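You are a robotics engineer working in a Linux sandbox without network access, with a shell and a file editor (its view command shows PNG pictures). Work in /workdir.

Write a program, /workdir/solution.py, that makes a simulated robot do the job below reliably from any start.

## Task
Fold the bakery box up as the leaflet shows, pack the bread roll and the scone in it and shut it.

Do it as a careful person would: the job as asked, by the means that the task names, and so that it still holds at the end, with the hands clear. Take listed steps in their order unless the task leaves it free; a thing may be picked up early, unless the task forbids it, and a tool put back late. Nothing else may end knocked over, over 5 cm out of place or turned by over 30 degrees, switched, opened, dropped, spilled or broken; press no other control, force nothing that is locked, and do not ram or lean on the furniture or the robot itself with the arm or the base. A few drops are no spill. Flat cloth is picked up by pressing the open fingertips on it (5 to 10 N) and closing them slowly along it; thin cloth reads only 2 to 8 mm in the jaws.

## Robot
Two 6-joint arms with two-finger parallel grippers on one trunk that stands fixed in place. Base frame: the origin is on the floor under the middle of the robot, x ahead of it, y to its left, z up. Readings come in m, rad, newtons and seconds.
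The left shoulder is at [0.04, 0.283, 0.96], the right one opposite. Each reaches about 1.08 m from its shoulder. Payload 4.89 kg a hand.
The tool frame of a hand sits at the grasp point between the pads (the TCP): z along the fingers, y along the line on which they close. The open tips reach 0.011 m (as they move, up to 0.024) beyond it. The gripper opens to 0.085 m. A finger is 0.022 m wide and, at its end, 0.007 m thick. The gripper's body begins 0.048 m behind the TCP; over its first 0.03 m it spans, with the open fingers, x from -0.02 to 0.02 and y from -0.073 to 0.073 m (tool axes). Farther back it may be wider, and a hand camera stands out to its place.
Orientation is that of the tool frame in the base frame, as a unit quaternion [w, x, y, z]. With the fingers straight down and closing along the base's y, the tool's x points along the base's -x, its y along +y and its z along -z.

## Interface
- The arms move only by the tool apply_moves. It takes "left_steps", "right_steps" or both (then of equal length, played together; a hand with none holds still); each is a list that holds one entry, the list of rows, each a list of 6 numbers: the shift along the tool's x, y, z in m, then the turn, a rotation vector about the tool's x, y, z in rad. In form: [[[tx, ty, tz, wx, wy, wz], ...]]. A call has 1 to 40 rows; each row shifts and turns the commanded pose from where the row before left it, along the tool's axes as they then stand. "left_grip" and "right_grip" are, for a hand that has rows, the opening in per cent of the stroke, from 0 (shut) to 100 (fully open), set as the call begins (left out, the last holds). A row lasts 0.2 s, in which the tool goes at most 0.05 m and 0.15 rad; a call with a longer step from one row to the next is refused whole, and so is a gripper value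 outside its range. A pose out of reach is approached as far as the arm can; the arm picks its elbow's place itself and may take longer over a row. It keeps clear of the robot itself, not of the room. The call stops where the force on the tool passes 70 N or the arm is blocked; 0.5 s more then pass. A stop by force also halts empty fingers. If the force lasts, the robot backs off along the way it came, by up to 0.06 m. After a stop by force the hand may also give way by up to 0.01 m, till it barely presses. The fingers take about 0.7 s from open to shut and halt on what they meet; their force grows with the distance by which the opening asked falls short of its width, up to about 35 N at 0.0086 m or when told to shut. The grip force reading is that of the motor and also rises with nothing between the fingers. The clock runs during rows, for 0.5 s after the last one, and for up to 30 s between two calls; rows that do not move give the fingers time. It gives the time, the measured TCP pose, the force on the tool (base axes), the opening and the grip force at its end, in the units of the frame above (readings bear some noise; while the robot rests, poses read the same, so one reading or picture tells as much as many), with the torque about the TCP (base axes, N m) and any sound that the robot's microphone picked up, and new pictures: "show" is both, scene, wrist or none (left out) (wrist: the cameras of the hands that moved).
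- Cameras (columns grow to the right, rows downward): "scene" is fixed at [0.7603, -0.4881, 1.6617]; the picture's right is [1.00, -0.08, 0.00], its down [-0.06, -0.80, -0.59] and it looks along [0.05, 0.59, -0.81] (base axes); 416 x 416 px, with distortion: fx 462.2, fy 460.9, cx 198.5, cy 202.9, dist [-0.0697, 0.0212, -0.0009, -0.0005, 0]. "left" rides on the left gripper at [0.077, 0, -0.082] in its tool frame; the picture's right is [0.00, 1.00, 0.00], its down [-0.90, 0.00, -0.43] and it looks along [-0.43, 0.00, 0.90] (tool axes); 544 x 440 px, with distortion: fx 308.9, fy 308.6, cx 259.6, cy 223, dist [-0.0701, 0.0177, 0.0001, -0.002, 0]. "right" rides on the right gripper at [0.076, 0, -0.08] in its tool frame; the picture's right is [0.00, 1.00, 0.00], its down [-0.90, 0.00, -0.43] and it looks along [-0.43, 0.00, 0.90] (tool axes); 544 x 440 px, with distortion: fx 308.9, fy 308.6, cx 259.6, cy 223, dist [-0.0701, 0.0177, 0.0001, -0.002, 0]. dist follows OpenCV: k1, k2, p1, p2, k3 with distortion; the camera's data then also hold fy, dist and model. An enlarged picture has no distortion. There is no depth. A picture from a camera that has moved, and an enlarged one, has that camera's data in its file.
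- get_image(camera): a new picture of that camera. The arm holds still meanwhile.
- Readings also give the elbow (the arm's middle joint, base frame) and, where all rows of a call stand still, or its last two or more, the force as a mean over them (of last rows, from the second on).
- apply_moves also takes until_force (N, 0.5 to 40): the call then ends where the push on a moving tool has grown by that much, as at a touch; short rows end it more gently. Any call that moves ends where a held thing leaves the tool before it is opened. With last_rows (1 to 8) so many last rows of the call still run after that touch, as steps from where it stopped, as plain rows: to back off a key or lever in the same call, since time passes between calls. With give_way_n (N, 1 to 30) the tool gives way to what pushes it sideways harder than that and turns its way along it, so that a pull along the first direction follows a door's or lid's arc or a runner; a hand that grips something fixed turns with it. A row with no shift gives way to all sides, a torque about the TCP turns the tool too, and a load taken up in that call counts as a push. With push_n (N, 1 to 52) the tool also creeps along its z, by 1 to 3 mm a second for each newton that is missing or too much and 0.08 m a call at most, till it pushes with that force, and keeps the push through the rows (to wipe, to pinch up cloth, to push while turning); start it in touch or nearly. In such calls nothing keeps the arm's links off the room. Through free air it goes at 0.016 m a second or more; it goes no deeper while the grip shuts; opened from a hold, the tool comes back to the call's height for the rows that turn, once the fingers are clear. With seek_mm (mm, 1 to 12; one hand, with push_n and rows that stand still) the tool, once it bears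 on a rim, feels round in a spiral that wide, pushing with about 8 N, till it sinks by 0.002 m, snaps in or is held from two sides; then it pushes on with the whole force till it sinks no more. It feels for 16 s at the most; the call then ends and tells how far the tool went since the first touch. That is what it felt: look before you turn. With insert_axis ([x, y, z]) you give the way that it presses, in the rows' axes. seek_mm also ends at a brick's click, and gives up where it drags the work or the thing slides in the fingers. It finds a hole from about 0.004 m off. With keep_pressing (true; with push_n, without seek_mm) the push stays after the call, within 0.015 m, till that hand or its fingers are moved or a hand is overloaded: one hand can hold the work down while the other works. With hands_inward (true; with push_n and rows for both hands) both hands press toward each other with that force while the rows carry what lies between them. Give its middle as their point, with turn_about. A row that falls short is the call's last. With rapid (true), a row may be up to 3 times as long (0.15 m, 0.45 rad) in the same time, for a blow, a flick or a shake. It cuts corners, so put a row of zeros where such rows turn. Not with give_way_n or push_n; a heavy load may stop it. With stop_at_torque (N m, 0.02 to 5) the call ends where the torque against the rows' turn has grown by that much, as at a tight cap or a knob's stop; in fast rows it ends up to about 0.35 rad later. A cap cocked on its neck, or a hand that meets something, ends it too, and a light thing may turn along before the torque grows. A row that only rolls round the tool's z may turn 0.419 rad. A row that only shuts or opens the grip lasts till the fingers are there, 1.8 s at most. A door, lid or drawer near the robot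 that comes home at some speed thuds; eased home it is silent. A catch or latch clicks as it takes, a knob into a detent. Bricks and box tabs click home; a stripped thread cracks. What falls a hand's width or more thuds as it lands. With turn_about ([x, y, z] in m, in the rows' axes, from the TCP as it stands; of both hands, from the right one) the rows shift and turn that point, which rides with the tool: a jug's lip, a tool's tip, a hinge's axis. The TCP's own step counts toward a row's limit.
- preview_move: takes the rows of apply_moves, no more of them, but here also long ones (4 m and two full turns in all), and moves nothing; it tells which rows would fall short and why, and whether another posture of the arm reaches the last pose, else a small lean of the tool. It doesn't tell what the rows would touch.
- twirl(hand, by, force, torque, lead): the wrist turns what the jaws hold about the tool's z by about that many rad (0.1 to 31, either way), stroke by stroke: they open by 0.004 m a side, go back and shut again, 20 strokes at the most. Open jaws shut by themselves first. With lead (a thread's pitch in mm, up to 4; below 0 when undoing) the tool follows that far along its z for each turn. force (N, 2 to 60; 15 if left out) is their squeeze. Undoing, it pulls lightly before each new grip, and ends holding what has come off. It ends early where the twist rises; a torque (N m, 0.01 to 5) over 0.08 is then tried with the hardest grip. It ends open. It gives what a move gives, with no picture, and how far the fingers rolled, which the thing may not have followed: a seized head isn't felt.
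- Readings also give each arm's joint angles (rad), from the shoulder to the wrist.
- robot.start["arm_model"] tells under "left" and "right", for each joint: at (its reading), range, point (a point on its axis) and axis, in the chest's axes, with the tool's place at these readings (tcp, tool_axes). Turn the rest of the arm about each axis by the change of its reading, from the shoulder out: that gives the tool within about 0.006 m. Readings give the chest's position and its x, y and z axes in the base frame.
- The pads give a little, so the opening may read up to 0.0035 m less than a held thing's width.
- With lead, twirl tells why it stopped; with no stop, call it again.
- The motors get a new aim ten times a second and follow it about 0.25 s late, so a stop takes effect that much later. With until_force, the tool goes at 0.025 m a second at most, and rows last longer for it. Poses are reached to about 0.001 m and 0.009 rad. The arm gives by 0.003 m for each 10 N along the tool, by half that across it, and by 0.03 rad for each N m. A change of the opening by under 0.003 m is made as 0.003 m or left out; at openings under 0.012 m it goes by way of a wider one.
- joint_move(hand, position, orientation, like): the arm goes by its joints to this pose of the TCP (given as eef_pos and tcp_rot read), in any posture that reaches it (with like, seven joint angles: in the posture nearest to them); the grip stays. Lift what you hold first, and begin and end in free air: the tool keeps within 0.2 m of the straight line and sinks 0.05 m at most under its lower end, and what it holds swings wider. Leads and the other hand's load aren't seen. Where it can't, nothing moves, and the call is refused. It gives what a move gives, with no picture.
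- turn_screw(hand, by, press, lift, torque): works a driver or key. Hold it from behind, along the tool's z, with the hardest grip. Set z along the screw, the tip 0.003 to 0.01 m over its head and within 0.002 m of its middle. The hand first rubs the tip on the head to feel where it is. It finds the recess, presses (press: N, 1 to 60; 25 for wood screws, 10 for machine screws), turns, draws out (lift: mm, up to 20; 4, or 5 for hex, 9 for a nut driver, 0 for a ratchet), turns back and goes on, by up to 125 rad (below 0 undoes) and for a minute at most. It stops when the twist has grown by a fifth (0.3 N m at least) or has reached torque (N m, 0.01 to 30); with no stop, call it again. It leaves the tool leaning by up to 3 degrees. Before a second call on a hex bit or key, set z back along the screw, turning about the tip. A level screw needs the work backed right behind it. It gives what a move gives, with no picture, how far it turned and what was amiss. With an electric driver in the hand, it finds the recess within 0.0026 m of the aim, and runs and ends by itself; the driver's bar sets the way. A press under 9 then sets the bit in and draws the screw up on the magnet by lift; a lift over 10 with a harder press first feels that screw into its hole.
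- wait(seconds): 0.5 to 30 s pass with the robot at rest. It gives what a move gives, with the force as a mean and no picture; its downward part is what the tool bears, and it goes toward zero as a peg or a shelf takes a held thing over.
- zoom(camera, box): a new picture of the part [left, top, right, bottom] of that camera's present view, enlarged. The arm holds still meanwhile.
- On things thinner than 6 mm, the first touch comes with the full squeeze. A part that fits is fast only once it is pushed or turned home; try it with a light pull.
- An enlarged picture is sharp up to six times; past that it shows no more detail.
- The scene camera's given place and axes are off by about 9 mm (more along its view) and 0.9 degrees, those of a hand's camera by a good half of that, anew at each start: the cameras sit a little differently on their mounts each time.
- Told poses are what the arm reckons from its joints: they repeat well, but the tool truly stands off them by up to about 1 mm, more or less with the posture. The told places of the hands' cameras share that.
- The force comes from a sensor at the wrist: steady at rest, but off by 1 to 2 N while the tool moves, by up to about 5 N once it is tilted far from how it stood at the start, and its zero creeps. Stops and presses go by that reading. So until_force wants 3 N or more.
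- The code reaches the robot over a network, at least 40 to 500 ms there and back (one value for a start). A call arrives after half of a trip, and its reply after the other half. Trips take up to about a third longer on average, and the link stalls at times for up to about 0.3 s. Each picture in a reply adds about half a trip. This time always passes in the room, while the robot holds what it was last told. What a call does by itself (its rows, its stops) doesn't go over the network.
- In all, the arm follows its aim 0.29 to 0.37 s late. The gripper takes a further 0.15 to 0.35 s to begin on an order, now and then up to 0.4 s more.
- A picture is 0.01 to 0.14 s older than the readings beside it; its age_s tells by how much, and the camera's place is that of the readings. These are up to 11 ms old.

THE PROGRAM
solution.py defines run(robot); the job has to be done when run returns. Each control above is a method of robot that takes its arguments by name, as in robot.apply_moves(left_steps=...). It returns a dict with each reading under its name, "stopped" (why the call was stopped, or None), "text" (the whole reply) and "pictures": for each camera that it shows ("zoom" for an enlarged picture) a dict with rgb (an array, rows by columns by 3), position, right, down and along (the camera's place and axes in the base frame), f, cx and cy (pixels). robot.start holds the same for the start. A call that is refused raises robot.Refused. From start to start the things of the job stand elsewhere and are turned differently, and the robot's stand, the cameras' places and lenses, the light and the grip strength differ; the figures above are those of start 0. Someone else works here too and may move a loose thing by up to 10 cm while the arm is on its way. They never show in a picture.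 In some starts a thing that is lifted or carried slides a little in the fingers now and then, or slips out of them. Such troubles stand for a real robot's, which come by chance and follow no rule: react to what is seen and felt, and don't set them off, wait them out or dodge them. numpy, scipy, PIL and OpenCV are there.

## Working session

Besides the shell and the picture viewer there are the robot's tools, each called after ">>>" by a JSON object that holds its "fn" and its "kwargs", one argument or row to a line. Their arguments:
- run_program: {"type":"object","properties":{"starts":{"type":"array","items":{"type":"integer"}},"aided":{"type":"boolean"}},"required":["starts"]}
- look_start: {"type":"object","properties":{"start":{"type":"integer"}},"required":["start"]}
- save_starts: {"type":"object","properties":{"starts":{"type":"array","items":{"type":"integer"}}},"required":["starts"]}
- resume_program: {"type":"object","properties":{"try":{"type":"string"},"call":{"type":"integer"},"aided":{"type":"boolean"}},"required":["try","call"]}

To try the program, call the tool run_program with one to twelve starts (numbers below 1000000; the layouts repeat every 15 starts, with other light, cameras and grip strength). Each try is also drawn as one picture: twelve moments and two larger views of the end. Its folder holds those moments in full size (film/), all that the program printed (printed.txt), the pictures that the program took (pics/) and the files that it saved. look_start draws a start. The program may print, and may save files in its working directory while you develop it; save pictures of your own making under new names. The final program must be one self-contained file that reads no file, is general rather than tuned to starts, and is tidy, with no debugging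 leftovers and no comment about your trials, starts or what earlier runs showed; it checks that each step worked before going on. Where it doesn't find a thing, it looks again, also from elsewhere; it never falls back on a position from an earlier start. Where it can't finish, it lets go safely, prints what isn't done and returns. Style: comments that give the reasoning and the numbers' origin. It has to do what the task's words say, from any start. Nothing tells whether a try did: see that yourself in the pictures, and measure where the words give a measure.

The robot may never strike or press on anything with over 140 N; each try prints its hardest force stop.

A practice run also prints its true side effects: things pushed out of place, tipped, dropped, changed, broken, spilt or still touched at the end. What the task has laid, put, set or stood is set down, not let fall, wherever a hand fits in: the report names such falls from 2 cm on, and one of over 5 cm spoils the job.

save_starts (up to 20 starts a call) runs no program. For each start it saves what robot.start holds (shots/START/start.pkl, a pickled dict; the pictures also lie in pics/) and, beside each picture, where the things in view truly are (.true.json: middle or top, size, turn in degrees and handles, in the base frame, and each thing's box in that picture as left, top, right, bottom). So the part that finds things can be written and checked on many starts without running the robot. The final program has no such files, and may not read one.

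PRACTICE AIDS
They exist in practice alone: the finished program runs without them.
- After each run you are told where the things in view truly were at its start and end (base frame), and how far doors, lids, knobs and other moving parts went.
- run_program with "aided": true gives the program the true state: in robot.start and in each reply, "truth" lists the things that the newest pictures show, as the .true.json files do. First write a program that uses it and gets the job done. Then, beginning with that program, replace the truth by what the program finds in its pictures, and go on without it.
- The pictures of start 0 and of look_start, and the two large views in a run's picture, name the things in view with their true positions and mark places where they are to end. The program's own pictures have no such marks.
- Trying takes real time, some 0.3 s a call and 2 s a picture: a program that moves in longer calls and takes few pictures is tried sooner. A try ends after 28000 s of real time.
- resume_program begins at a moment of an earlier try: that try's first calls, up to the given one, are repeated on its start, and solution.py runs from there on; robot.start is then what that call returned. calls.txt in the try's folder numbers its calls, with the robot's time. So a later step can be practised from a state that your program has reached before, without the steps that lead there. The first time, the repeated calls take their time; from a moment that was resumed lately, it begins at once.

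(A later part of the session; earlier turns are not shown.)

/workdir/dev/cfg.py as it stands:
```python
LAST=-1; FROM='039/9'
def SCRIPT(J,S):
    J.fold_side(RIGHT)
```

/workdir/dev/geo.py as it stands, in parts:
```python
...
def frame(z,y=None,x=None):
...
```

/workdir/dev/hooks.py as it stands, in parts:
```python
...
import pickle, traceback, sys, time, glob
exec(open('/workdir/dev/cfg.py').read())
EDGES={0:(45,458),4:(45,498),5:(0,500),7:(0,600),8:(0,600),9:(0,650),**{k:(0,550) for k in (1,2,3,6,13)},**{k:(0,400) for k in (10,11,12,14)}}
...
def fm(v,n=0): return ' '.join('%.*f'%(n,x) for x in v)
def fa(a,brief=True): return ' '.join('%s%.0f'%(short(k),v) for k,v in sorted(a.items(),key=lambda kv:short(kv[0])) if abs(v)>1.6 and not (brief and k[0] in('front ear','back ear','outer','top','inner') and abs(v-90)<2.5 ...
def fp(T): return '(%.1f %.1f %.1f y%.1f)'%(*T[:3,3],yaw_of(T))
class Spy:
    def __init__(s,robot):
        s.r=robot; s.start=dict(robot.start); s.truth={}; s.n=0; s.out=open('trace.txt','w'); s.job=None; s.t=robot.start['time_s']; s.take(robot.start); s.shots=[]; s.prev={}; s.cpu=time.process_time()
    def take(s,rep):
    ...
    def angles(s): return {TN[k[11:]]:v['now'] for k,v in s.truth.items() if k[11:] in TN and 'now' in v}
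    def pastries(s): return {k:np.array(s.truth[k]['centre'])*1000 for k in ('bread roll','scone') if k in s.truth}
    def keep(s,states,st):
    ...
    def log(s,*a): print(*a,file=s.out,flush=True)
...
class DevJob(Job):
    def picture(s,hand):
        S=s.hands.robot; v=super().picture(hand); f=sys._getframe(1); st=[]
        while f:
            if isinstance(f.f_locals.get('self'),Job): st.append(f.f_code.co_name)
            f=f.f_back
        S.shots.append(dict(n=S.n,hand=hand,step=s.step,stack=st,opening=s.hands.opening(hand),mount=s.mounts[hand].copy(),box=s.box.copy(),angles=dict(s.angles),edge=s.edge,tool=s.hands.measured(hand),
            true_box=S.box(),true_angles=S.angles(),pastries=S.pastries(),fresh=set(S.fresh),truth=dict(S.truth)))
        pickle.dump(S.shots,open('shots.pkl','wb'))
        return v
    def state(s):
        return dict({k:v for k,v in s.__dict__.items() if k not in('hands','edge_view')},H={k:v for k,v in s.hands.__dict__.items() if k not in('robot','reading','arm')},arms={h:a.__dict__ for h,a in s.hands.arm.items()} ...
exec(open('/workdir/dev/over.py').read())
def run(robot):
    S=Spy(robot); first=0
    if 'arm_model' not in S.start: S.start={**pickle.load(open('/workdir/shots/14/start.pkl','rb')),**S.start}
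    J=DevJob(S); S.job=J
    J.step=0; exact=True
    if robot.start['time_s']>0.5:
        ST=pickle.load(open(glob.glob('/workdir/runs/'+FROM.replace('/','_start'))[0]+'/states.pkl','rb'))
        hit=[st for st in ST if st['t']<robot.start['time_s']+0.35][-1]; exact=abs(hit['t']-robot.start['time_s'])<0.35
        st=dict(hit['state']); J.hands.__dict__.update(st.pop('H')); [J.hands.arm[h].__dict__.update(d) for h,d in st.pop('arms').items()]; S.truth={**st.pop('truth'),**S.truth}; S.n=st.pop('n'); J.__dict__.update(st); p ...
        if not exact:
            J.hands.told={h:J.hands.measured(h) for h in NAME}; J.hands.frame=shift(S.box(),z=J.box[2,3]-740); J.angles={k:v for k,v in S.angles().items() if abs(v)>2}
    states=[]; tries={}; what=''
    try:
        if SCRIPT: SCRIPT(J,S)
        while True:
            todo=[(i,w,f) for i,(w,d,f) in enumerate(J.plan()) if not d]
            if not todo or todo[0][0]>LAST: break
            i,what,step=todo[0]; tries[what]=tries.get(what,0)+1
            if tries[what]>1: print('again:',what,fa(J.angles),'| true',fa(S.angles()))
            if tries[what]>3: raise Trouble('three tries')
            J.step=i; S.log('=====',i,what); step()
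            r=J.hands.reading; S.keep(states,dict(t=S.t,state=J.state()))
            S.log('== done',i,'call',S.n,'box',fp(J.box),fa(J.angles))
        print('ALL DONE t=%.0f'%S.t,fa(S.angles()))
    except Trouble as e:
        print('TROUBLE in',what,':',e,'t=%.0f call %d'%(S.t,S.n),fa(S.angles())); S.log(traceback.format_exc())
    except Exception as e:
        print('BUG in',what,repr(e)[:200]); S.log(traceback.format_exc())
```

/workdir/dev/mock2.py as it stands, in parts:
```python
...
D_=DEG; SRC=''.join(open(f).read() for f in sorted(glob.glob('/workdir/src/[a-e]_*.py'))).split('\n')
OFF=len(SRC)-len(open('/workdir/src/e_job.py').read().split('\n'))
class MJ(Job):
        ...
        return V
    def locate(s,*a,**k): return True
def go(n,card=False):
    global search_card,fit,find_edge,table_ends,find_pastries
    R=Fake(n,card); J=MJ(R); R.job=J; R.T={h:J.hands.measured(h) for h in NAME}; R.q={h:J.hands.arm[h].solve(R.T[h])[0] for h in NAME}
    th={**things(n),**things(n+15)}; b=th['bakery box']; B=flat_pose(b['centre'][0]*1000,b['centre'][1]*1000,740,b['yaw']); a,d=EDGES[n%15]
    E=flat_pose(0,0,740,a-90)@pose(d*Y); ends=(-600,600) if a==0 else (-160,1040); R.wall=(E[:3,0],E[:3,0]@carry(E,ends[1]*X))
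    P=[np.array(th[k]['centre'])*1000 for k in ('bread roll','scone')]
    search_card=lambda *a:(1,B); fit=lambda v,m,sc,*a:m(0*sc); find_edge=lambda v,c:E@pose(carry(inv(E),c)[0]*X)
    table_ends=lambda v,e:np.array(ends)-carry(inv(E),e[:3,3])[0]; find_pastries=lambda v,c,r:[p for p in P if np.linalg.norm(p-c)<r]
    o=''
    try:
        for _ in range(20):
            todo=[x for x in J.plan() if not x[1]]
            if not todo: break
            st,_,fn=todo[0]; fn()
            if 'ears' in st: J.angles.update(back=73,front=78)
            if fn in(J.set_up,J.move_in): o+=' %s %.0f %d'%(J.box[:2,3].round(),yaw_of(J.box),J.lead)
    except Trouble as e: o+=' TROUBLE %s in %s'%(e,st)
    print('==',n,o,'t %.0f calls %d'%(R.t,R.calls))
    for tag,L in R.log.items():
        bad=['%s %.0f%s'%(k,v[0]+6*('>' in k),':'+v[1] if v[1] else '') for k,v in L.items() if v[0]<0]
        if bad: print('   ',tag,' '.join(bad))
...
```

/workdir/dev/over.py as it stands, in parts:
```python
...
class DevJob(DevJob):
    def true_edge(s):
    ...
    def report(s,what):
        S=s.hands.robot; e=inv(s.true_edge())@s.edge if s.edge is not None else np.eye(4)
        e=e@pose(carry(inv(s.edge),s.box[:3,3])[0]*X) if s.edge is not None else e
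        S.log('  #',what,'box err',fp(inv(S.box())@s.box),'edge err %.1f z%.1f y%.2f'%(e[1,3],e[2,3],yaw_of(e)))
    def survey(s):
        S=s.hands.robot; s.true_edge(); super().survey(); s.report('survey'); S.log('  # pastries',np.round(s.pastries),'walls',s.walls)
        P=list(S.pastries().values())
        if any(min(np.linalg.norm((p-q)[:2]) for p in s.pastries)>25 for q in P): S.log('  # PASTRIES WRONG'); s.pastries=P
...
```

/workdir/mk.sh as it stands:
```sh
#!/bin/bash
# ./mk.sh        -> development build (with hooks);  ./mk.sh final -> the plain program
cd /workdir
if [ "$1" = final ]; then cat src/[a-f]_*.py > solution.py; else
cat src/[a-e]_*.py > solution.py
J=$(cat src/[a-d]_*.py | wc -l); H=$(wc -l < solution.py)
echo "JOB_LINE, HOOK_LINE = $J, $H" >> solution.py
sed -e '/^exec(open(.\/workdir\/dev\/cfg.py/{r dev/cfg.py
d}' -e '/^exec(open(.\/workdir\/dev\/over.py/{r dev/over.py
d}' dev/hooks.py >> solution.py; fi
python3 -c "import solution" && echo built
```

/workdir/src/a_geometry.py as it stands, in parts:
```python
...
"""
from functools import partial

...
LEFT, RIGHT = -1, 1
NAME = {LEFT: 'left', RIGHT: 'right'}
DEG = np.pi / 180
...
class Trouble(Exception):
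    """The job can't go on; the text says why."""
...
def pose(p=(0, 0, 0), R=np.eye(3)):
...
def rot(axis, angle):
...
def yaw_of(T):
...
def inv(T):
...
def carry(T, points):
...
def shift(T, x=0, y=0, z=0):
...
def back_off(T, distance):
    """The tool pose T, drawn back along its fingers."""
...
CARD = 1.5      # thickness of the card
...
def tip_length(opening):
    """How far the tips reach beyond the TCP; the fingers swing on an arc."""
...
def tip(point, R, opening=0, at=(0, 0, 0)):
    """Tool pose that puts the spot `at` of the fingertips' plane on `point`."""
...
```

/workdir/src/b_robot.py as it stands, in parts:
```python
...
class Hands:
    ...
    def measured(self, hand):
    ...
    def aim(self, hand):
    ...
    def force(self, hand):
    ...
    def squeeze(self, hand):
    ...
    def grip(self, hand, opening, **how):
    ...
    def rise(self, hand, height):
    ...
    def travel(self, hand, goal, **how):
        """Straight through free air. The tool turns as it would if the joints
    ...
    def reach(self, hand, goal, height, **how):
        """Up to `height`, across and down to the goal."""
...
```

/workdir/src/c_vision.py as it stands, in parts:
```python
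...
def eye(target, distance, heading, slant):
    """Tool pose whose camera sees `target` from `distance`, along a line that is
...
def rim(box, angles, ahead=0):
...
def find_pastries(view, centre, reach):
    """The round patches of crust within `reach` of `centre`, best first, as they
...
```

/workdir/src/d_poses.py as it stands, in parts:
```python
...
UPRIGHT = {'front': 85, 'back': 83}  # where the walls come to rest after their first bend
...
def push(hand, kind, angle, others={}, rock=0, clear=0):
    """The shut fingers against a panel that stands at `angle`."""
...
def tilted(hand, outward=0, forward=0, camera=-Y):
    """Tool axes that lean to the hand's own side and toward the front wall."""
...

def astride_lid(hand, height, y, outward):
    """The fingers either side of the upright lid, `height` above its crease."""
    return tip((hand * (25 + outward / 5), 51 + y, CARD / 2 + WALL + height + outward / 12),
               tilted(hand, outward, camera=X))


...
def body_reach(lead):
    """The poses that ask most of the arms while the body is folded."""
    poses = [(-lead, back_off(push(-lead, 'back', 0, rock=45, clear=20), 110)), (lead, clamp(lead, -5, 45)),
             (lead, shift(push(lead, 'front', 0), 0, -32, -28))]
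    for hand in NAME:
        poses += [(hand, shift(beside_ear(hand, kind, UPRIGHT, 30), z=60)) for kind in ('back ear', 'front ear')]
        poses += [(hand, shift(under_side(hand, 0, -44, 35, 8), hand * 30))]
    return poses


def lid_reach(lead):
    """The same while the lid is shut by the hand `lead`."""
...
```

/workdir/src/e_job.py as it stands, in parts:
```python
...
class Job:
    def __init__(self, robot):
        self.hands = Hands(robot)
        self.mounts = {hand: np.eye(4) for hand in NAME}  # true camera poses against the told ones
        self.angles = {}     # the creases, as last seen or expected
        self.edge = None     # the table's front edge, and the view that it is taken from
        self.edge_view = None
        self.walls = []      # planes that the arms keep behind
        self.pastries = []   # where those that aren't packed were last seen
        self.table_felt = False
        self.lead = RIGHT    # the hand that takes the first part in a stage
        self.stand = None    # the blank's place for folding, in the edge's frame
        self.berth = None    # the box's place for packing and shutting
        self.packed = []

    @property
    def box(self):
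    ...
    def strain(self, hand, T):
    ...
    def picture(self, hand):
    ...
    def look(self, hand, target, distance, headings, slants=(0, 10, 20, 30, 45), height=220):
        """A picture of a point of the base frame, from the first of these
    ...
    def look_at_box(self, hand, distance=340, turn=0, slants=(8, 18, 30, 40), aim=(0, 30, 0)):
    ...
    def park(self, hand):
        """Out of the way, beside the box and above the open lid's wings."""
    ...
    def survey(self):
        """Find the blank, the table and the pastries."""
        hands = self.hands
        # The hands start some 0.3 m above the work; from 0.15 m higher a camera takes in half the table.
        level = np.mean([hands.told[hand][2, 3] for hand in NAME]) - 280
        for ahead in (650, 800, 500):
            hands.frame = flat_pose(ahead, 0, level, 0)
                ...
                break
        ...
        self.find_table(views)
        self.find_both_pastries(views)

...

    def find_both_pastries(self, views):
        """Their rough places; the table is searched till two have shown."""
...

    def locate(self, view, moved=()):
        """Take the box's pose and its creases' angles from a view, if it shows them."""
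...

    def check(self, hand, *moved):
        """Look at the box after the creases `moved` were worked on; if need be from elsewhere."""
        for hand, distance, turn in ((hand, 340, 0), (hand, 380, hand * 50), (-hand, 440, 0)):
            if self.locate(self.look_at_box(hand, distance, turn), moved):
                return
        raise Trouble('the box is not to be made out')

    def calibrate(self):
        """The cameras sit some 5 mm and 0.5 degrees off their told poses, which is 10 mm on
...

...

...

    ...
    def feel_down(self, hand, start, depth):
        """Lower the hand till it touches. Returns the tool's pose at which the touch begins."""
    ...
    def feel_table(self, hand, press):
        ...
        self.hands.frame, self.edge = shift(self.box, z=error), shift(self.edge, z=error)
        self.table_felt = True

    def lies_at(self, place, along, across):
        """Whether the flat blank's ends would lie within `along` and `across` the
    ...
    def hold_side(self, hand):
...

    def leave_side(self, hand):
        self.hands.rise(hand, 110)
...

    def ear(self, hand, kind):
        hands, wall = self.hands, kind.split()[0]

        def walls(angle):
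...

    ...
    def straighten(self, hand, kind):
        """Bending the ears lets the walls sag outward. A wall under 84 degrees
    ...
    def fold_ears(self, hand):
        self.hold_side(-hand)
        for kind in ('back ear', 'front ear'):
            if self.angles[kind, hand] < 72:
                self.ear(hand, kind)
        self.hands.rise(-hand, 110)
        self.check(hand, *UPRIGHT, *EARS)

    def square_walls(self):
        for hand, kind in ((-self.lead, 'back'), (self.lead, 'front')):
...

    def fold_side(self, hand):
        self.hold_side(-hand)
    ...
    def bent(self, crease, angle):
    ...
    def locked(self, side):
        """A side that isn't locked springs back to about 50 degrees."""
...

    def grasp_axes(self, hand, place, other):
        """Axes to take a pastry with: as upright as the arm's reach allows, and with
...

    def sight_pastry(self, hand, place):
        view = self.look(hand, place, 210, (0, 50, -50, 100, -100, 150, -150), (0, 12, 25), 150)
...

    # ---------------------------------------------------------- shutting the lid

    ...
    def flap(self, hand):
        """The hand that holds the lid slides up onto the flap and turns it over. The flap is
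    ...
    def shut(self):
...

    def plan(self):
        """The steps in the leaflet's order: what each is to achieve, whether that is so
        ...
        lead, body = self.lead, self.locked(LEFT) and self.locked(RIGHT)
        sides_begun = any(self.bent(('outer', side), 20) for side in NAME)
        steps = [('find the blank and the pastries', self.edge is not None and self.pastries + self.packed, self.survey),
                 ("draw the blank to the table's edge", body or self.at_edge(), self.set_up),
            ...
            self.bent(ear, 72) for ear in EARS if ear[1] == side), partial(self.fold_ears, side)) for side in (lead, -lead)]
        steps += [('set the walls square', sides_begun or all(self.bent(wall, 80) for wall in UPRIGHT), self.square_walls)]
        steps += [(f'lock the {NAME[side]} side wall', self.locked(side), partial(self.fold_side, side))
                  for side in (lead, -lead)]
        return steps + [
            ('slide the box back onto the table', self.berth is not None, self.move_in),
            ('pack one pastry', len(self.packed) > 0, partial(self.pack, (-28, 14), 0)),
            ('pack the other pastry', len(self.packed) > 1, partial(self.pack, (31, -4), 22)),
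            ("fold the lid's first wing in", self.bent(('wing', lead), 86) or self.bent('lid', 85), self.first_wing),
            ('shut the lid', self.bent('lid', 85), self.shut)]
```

```bash
cd /workdir; cat > /tmp/ed.py <<'EOF'
class Ed:
    def __init__(s,p): s.p='/workdir/'+p; s.s=open(s.p).read()
    def sub(s,a,b,cnt=1):
        assert s.s.count(a)>=1,a
        s.s=s.s.replace(a,b,cnt); return s
    def between(s,a,b,new):
        i=s.s.index(a); j=s.s.index(b,i) if b else len(s.s); s.s=s.s[:i]+new+s.s[j:]; return s
    def save(s): open(s.p,'w').write(s.s)
EOF
cp /tmp/ed.py tools/ed.py; cat > /tmp/e1.py <<'EOF'
import sys; sys.path.insert(0,'/workdir/tools')
from ed import Ed
e=Ed('src/e_job.py')
e.sub("""        self.pastries = []   # where those that aren't packed were last seen
""","""        self.pastries = []   # where those that aren't packed were last seen, in the base frame
        self.packed = []     # where the others lie, in the box's frame
        self.carrier = None  # the hand that holds a pastry
""")
e.sub("""packing and shutting
        self.packed = []
""","""packing and shutting
""")
e.sub("self.find_both_pastries(views)","self.search_pastries()")
e.between("    def find_both_pastries","    def locate",'''    def search_pastries(self):
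        """Their rough places; the table is searched till both are accounted for."""
        middle = carry(inv(self.edge), self.box[:3, 3])[0]
        spots = [(RIGHT, 330, 220), (LEFT, -330, 220), (RIGHT, 200, 380), (LEFT, -200, 380), (RIGHT, 150, 100)]
        for hand, along, depth in spots:
            target = carry(self.edge, (middle + along, depth, 30))
            self.park(-hand)
            view = self.look(hand, target, 420, (yaw_of(self.edge) + 90, 0), (10, 25, 35, 45))
            for place in find_pastries(view, target, 330):
                on_table = 10 < carry(inv(self.edge), place)[1] < 500
                known = self.pastries + [carry(self.box, spot) for spot in self.packed]
                if on_table and len(known) < 2 and all(np.linalg.norm(place - other) > 45 for other in known):
                    self.pastries.append(place)
            if len(self.pastries + self.packed) == 2:
                return
        raise Trouble('the two pastries are not to be seen')

''')
e.sub("""            if self.locate(self.look_at_box(hand, distance, turn), moved):
                return
""","""            view = self.look_at_box(hand, distance, turn)
            if self.locate(view, moved):
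                return view
""")
e.sub("""        self.table_felt = True
""","""        self.pastries = [place + error * Z for place in self.pastries]
        self.table_felt = True
""")
e.between("    def square_walls","    def fold_side","")
e.sub("""        self.hold_side(-hand)
        if self.bent(('outer', hand), 20):""","""        self.hold_side(-hand)
        if not self.locked(-hand):
            for wall in UPRIGHT:
                self.straighten(hand, wall)
        if self.bent(('outer', hand), 20):""")
e.between("    def leave_side","    def ear(","")
e.between("    def grasp_axes","    # ---------------------------------------------------------- shutting",'''    def pastries_in(self, view, place, reach):
        """The pastries that a view shows round a place, nearest first; all in the box's frame."""
        found = [carry(inv(self.box), spot) for spot in find_pastries(view, carry(self.box, place), reach)]
        return sorted(found, key=lambda spot: np.linalg.norm(spot - place))

    def free_spot(self):
        """The first place in the box that leaves room for a pastry and the inner finger."""
        for x, y, turn in SPOTS:
            finger = (x, y) - np.sign(x) * 33 * rot(Z, turn)[:2, 0]
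            if all(np.linalg.norm(other[:2] - (x, y)) > 54 and np.linalg.norm(other[:2] - finger) > 35
                   for other in self.packed):
                return x, y, turn
        # One has slipped into the middle, and has to be set aside first.
        self.pastries.append(carry(self.box, self.packed.pop()))
        return SPOTS[0]

    def grasp_angles(self, hand, place, others):
        """The turn and lean to take a pastry with: as upright as the arm's reach
        allows, and with the gripper clear of the card and the other pastry."""
        card = rim(np.eye(4), self.angles)
        # Obstacles, how far the gripper reaches out at their height, and the room that it needs from there.
        obstacles = [(card, 44, 12), (card[card[:, 2] > 70], 70, 25), (np.reshape(others, (-1, 3)), 46, 52)]

        def cost(choice):
            turn, forward = choice
            jaws = np.linspace(-1, 1, 9)[:, None] * rot(Z, turn)[:2, 0]
            crowded = sum(room - cdist(place[:2] + out * jaws, points[:, :2]).min(initial=room)
                          for points, out, room in obstacles)
            return (sum(self.strain(hand, self.box @ holding(place, z, *choice)) for z in (10, 90))
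                    + forward / 30 + abs(turn) / 300 + crowded / 8)

        return min(((turn, forward) for turn in range(-90, 91, 15) for forward in (0, 8, 16, 24, 32)), key=cost)

    def pick(self, hand):
        """Take the first of the loose pastries by its sides. Returns how
        far the hand leans, or None if the pastry isn't in the fingers."""
        hands, place = self.hands, carry(inv(self.box), self.pastries[0])
        height = 225 if np.linalg.norm(place - 80 * Y) < 220 else 140  # over the open lid, if that is near
        view = self.look(hand, self.pastries.pop(0), height + 75, (0, 50, -50, 100, -100, 150, -150),
                         (0, 12, 25), height)
        found = [spot for spot in self.pastries_in(view, place, 140)
                 if all(np.linalg.norm((spot - other)[:2]) > 30 for other in self.packed)]
        if not found:
            return None
        place = found[0]
        self.pastries.insert(0, carry(self.box, place))
        turn, forward = self.grasp_angles(hand, place, found[1:] + self.packed)
        over = partial(holding, place, turn=turn, forward=forward)
        hands.reach(hand, over(85), height, grip=78)
        if not self.pastries_in(self.picture(hand), place, 14):  # it has been moved meanwhile
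            return None
        # The open tips feel for the board or the table, except where the knuckles would meet the walls.
        lowest = 15 if np.all(np.abs(place[:2]) < (160, 130)) else 3
        touched = self.feel_down(hand, over(52, opening=78), 52 - lowest)
        support = 0 if touched is None else touched[2, 3] - over(0, opening=78)[2, 3]
        if support > 22:  # a finger has come down on the pastry
            return None
        hands.go(hand, over(support + GRIP_HEIGHT), step=10)
        # The jaws move by 3 mm at the least. The first touch reads about 0.8 N. One step
        # more holds the pastry's half newton safely; three would crush the scone.
        for opening in np.arange(64, 38, -3.1):
            hands.grip(hand, opening)
            if hands.squeeze(hand) > 0.55:
                hands.grip(hand, opening - 3.1)
                return forward
        hands.grip(hand, 78)
        return None

    def bring_over(self, hand, spot, forward):
        """Carry the pastry low to the box's side, and from there over the wall to `spot`.
        Returns False if it leaves the fingers on the way."""
        hands, (*_, turn) = self.hands, spot
        place, *others = carry(inv(self.box), self.pastries)
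        gate = np.array([hand * 190, 20])  # beside the box and in front of the lid's wing
        passes_other = any((other - place)[:2] @ (gate - place[:2]) > 0 for other in others)
        height, path = (72 if passes_other else 42), []
        lifted = shift(hands.aim(hand), z=height - tips_height(hands.aim(hand)))
        if abs(place[0]) < 190 and place[1] > 55:
            path.append(shift(lifted, gate[0] - place[0]))
        if abs(place[0]) >= 190 or place[1] > 55:
            path.append(holding(gate, height, turn, forward))
            place = gate
        path.append(shift((path or [lifted])[-1], z=OVER_WALL - height))
        path.append(holding(spot, OVER_WALL, turn, forward))
        return hands.go(hand, lifted, step=6, rest=2, carrying=True) and all(
            hands.travel(hand, goal, step=20, carrying=True) for goal in path)

    def set_down(self, hand, floor):
        """Lower the pastry till it stands on the level `floor`, and open the fingers a little."""
        hands = self.hands
        standing = shift(hands.aim(hand), z=floor + GRIP_HEIGHT - tips_height(hands.aim(hand)))
        hands.go(hand, standing, step=4, until=3, carrying=True)
        hands.grip(hand, hands.opening(hand) + 10)
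        self.carrier = None

    def pack(self):
        """Carry the nearest pastry into the box, and see what then lies in there."""
        hands, spot = self.hands, self.free_spot()
        if not self.pastries:
            self.search_pastries()
        self.pastries.sort(key=lambda place: np.linalg.norm(place - self.box[:3, 3]))
        hand = RIGHT if carry(inv(self.box), self.pastries[0])[0] > -60 else LEFT
        self.park(-hand)
        forward = self.pick(hand)
        if forward is not None:
            self.carrier = hand
            if self.bring_over(hand, spot, forward):
                self.set_down(hand, CARD)
            self.carrier = None
            # Whether it was set down or has slipped out, it now lies under the hand.
            self.pastries = self.pastries[1:] + [np.r_[hands.measured(hand)[:2, 3], self.box[2, 3] + 22]]
        hands.go(hand, shift(hands.aim(hand), z=max(0, 90 - tips_height(hands.aim(hand)))), step=15)
        self.packed = list(filter(inside, self.pastries_in(self.check(hand), 20 * Z, 80)))[:2]
        outside = [place for place in self.pastries if not inside(carry(inv(self.box), place))]
        self.pastries = outside[:2 - len(self.packed)]

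''')
e.between("        sides_begun =","        steps = [(","")
e.between("        steps += [('set the walls square'","        steps += [(f'lock","")
e.between("            ('slide the box back","            (\"fold the lid","""            ('slide the box back onto the table', self.packed or self.at_berth(), self.move_in),
            ('pack one pastry', len(self.packed) > 0, self.pack),
            ('pack the other pastry', len(self.packed) > 1, self.pack),
""")
e.sub("""    def plan(self):""","""    def at_berth(self):
        return self.berth is not None and self.lies_at(self.berth, 45, 45)

    def plan(self):""")
e.s+='''
    def retreat(self):
        """Let go of everything, draw the hands back along their fingers and raise them."""
        hands = self.hands
        for hand in sorted(NAME, key=lambda hand: hands.force(hand)[2]):  # the one that holds the box down goes last
            try:
                if self.carrier == hand:
                    self.set_down(hand, CARD)
                hands.grip(hand, min(85, hands.opening(hand) + 12))
                if hands.aim(hand)[2, 3] < 215:
                    hands.go(hand, back_off(hands.aim(hand), 50), step=10)
                    hands.rise(hand, 215)
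            except (Trouble, hands.robot.Refused) as trouble:
                print(f'The {NAME[hand]} hand is not clear: {trouble}')

    def attempt(self, what, action, shaken):
        """Run a step; True if it runs to its end. After a step that didn't, nothing
        about the box can be taken for granted, so it is looked at first."""
        try:
            if shaken:
                self.check(self.lead, *self.angles)
            else:
                action()
            return True
        except (Trouble, self.hands.robot.Refused) as trouble:
            print(f'Trouble at "{what}": {trouble}')
            self.retreat()
            return False

    def work(self):
        """Take up the first step that isn't done, till there is none or one has had
        its six tries. Returns what is left to do."""
        tries, shaken = Counter(), False
        while True:
            left = [(what, action) for what, done, action in self.plan() if not done]
            if not left or tries[left[0][0]] == 6:
                return [what for what, _ in left]
            tries[left[0][0]] += 1
            shaken = not self.attempt(*left[0], shaken and self.edge is not None)
'''
e.save()
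open('/workdir/src/f_run.py','w').write('''

def run(robot):
    job = Job(robot)
    left = job.work()
    if left:
        job.retreat()
        print('Not done: ' + '; '.join(left) + '.')
    else:
        print('The box is folded, packed and shut.')
''')
Ed('src/a_geometry.py').sub("from functools","from collections import Counter\nfrom functools").save()
d=Ed('src/d_poses.py')
d.sub("def astride_lid",'''# The pastries are 36 mm high and widest at about 14 mm. Held there, they
# leave the knuckles above the walls when they stand on the box's floor.
GRIP_HEIGHT = 14
OVER_WALL = 90  # height of the tips that takes a pastry 20 mm over the walls
# Places in the box, with the jaws' turn, that keep a pastry off the wings and the flap.
SPOTS = [(-28, 14, 0), (31, -4, 22), (-31, -4, -22), (31, 16, -22), (-31, 16, 22)]


def holding(place, height, turn, forward, opening=52):
    """The jaws astride a pastry at `place`, with the tips' lower edge at `height`."""
    return tip((*place[:2], height + 11 * np.sin(forward * DEG)), rot(Z, turn) @ tilted(RIGHT, 0, forward), opening)


def tips_height(T):
    """The `height` of such a pose."""
    return carry(T, tip_length(52) * Z)[2] - 11 * abs(T[2, 0])


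def inside(place):
    return abs(place[0]) < 65 and abs(place[1]) < 42


def astride_lid''')
d.sub("""    return poses


def lid_reach""","""    return poses + [(lead, shift(push(lead, 'back', 62), lead * 110, 10, 30))]


def lid_reach""")
d.save()
h=Ed('dev/hooks.py')
h.sub("        s.r=robot;","        s.Refused=robot.Refused; s.r=robot;")
h.sub("exec(open('/workdir/dev/over.py","""    def attempt(s,what,action,shaken):
        S=s.hands.robot; i=[p[0] for p in s.plan()].index(what)
        if i>LAST: raise KeyboardInterrupt
        if what in s.seen: print('look:' if shaken else 'again:',what,'call',S.n,fa(s.angles),'| true',fa(S.angles()))
        s.seen.add(what); s.step=i; S.log('=====',i,what,'(look)' if shaken else ''); ok=super().attempt(what,action,shaken)
        S.keep(S.states,dict(t=S.t,state=s.state())); S.log('== done',i,'call',S.n,'box',fp(s.box),fa(s.angles)); return ok
exec(open('/workdir/dev/over.py""")
h.sub("    J.step=0; exact=True","    J.step=0; exact=True; J.seen=set(); S.states=[]")
h.between("    states=[]; tries","    except Trouble","""    what=''; J.seen=set()
    try:
        if SCRIPT and robot.start['time_s']>0.5: SCRIPT(J,S)
        left=J.work()
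        if left: J.retreat()
        print('LEFT %s'%left[0] if left else 'ALL DONE','t=%.0f'%S.t,fa(S.angles()))
    except KeyboardInterrupt: print('STOPPED t=%.0f'%S.t,fa(S.angles()))
""")
h.save()
o=Ed('dev/over.py')
o.between("        P=list(S.pastries","    def calibrate","")
o.between("    def sight_pastry","EXTRA=","""    def pastries_in(s,view,place,reach):
        S=s.hands.robot; f=super().pastries_in(view,place,reach); P=[carry(inv(s.box),q) for q in S.pastries().values()]
        S.log('  # pastries reach',reach,'seen',[fm(p[:2]) for p in f],'true',[fm(p) for p in P]); return f
""")
o.sub("S=s.hands.robot; s.true_edge(); super().survey(); s.report('survey');","S=s.hands.robot; S.box() is None or s.true_edge(); super().survey(); s.report('survey');")
o.sub("        S=s.hands.robot; e=inv(","        S=s.hands.robot\n        if S.box() is None: return\n        e=inv(")
o.save()
m=Ed('dev/mock2.py')
m.sub("J.angles.update(back=73,front=78)","J.angles.update(back=73,front=78)\n            if fn==J.pack: print('   packed',np.round(J.packed).tolist()) if card else 0")
m.sub("    def locate(s,*a,**k): return True","    def locate(s,*a,**k): return True\n    def set_down(s,h,f):\n        super().set_down(h,f); P=s.P; i=min(range(2),key=lambda i:np.linalg.norm(P[i]-s.pastries[0])); P[i]=np.r_[carry(s.hands.measured(h),21*Z)[:2],760]")
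m.sub("    search_card=lambda","    J.P=P; search_card=lambda")
m.save()
open('/workdir/dev/cfg.py','w').write("LAST=99; FROM=''; SCRIPT=None\n")
EOF
python3 /tmp/e1.py && ./mk.sh && (timeout 280 python3 dev/mock2.py 14c 0 > /tmp/m1.txt 2>&1 & timeout 280 python3 dev/mock2.py 9 5 4 1 > /tmp/m2.txt 2>&1; wait; cat /tmp/m1.txt /tmp/m2.txt | cut -c1-330)
```

```text
built
   packed [[-28.0, 14.0, 20.0]]
   packed [[31.0, -4.0, 20.0], [-28.0, 14.0, 20.0]]
== 14  [422.  13.] -90 1 [462.  13.] -90 1 t 729 calls 309
    look  Rwall -1:@63.39
    bring_to drag  R>base -4:pad-@274.264.229 R>TABLE -5:pad-@650.264.229 R>low -4:pad+@274.264.229 R>F -4:pad-@274.264.229 R>lfe -4:pad+@274.264.229 R>lid -12:sbox@650.264.230 R>B -2:mid-@650.264.229 R>rlw 2:coup-@650.264.229 R>llw 2:coup+@650.264.229 R>tuck -8:sbox@650.264.230
    bring_to drag feel_table  R>base -3:pad+@274.264.225 R>TABLE -2:pad-@274.264.225
    press  R>base -4:pad-@302.294 R>F 2:back-@302.294 R>TABLE -8:pad+@316.294 L>base -3:pad+@330.294 L>TABLE -8:pad+@330.294 L>low -0:back+@330.294
      R>base -4:pad-@304 R>TABLE -7:pad+@307 R>F -6:knuck-@304 L>B -0:pad+@314 L>TABLE -0:pad+@314 L>lid 1:pad+@314 L>llw -3:mid-@321 L>lbe 3:pad+@321 R>lwt 5:back+@554 R>liw 5:back+@554 R>rwt 2:back-@554 R>riw 2:back-@554 L>lwt 2:pad-@643 L>low 2:pad-@643 L>liw 5:pad-@643 L>lfe 5:pad-@643
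    swing  L>B 4:pad+@317.287 L>TABLE 5:pad+@317.287 R>F -4:pad-@333.287
    hold_side press  L>low -3:pad+@422.341.294 L>base -4:pad-@422.341.294 L>TABLE -8:pad-@422.341.294 R>row -3:pad-@414.341.294 R>base -4:pad+@422.341.294 R>TABLE -8:pad-@422.341.294 R>rfe 6:mid-@414.341.294 L>lfe 6:mid+@422.341.294 R>rwt 4:mid-@422.341.294 R>riw 4:mid+@422.341.294
    ear  R>rbe -4:back+@417.352 R>rfe -3:pad-@417.352 Lq3hi -1:@417.351 L>TABLE 4:pad+@417.351 L>lbe -4:pad-@417.352 L>lfe -3:pad+@417.352
    ear swing  R>rbe -4:pad+@417.353.287 R>rfe -4:pad+@417.353.287 R>F 3:knuck-@417.353.287 L>lbe -4:pad+@417.353.287 L>TABLE 5:pad+@417.353.287 L>lfe -4:pad+@417.353.287
    straighten  R>rlw 6:body@425.366
    straighten swing  R>F -4:pad-@425.367.287 R>rlw -17:coup+@425.369.287 R>lid -13:mid+@425.369.287 R>tuck -3:coup+@425.369.287 R>B -4:pad+@425.369.287 R>rbe 3:back-@425.367.287
    raise_side  R>riw -4:pad+@429.380 R>rfe 4:pad-@429.385 R>rbe 4:pad-@429.385 L>liw -4:pad-@429.380 L>lfe 4:pad+@429.385 L>lbe 4:pad+@429.385
    lock_side  R>rbe 2:pad-@430.404 R>rfe 2:pad-@430.404 R>row 4:pad-@430.404 R>base 4:pad+@430.404 R>TABLE 6:pad-@430.404 L>lfe 2:pad+@430.404 L>lbe 2:pad+@430.404 L>base 4:pad-@430.404 L>low 4:pad+@430.404 L>TABLE 6:pad+@430.404
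    lock_side press  R>riw -3:pad+@430.410.294 R>rwt -3:pad-@430.410.294 R>row -3:pad-@430.410.294 L>liw -3:pad-@430.410.294 L>lwt -3:pad+@430.410.294 L>low -3:pad+@430.410.294
    pick feel_down  R>TABLE 3:pad-@546.496.239
    set_down  R>lid 2:sbox@550.534 R>liw 3:knuck+@550.534 R>lwt 3:knuck+@550.534 R>low 3:knuck+@550.534 R>riw 3:knuck-@550.534 R>rwt 3:knuck-@550.534 R>row 3:knuck-@550.534
    hold_lid  L>tuck -8:knuck+@630.571 L>lid 1:pad+@630.571 R>tuck -5:knuck-@638.571
    wing  R>rlw -2:pad+@631.579 L>llw -2:pad-@639.579
    wing swing  R>rlw -4:pad+@631.580.287 L>llw -4:pad-@639.580.287
    hold_rim  L>lwt -3:pad-@640.594 L>low -3:pad-@640.594 L>liw -0:pad-@640.594 L>lfe -2:pad-@640.594 L>lbe 1:pad+@640.594 L>F 5:back-@640.594
    flap  R>tuck -4:pad-@641.602 R>lid -4:pad+@641.602
    tuck  R>tuck -11:mid-@642.616 R>lid -4:pad+@642.615 R>F 1:pad+@642.622
== 0  [639.  39.] -45 1 TROUBLE a pose is out of the right arm's reach in lock the right side wall t 357 calls 136
== 9  [672.  25.] -90 1 [712.  25.] -90 -1 t 737 calls 308
    search_pastries look  Rwall -10:@73.103.39
      Lq3lo -2:@303
== 5  [522.  24.] -90 1 [562.  24.] -90 1 t 753 calls 315
== 4  [637.  99.] -45 1 TROUBLE a pose is out of the right arm's reach in lock the right side wall t 352 calls 136
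== 1  [572.  20.] -90 1 [612.  20.] -90 1 t 731 calls 305
```

```bash
cd /workdir; cat > /tmp/e2.py <<'EOF'
import sys; sys.path.insert(0,'/workdir/tools')
from ed import Ed
Ed('src/e_job.py').sub("""partial(self.fold_side, side))
                  for side in (lead, -lead)]""","""partial(self.fold_side, side))
                  for side in (-lead, lead)]""").save()
Ed('src/d_poses.py').sub("return poses + [(lead, shift(push(lead, 'back', 62), lead * 110, 10, 30))]","return poses + [(-lead, shift(push(-lead, 'front', 62), -lead * 20, -30, 50))]").save()
EOF
python3 /tmp/e2.py && ./mk.sh && (timeout 500 python3 dev/mock2.py 0 14 10 11 12 7 8 > /tmp/m1.txt 2>&1 & timeout 500 python3 dev/mock2.py 4 9 5 2 3 6 13 > /tmp/m2.txt 2>&1; wait; cat /tmp/m1.txt /tmp/m2.txt | cut -c1-230)
```

```text
built
== 0  [639.  39.] -45 1 [627. 190.] -75 -1 t 756 calls 309
== 14  [422.  13.] -90 1 [462.  13.] -90 1 t 729 calls 309
    look  Rwall -1:@63.39
    ear  Lq3hi -1:@417.351
== 10  [422.  15.] -90 1 [462.  15.] -90 1 t 727 calls 309
    ear  Lq3hi -1:@417.351
== 11  [422.  16.] -90 1 [462.  16.] -90 1 t 732 calls 309
    look  Rwall -6:@63.39
    ear  Lq3hi -1:@417.351
== 12  [422.  22.] -90 1 [462.  22.] -90 1 t 731 calls 309
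    ear  Lq3hi -2:@417.351
== 7  [622.  14.] -90 1 [662.  14.] -90 1 t 724 calls 305
== 8  [622. -23.] -90 1 [662. -23.] -90 1 t 740 calls 305
== 4  [637.  99.] -45 1 [561. 313.] -75 -1 t 758 calls 309
== 9  [672.  25.] -90 1 [712.  25.] -90 -1 t 737 calls 308
    search_pastries look  Rwall -10:@73.103.39
      Lq3lo -2:@303
== 5  [522.  24.] -90 1 [562.  24.] -90 1 t 753 calls 315
== 2  [572. -11.] -90 1 [612. -11.] -90 1 t 732 calls 308
    look  Rwall -16:@63.39
== 3  [572.  -9.] -90 1 [612.  -9.] -90 1 t 728 calls 304
== 6  [572. -23.] -90 1 [612. -23.] -90 1 t 723 calls 304
== 13  [572. -24.] -90 1 [612. -24.] -90 1 t 721 calls 304
```

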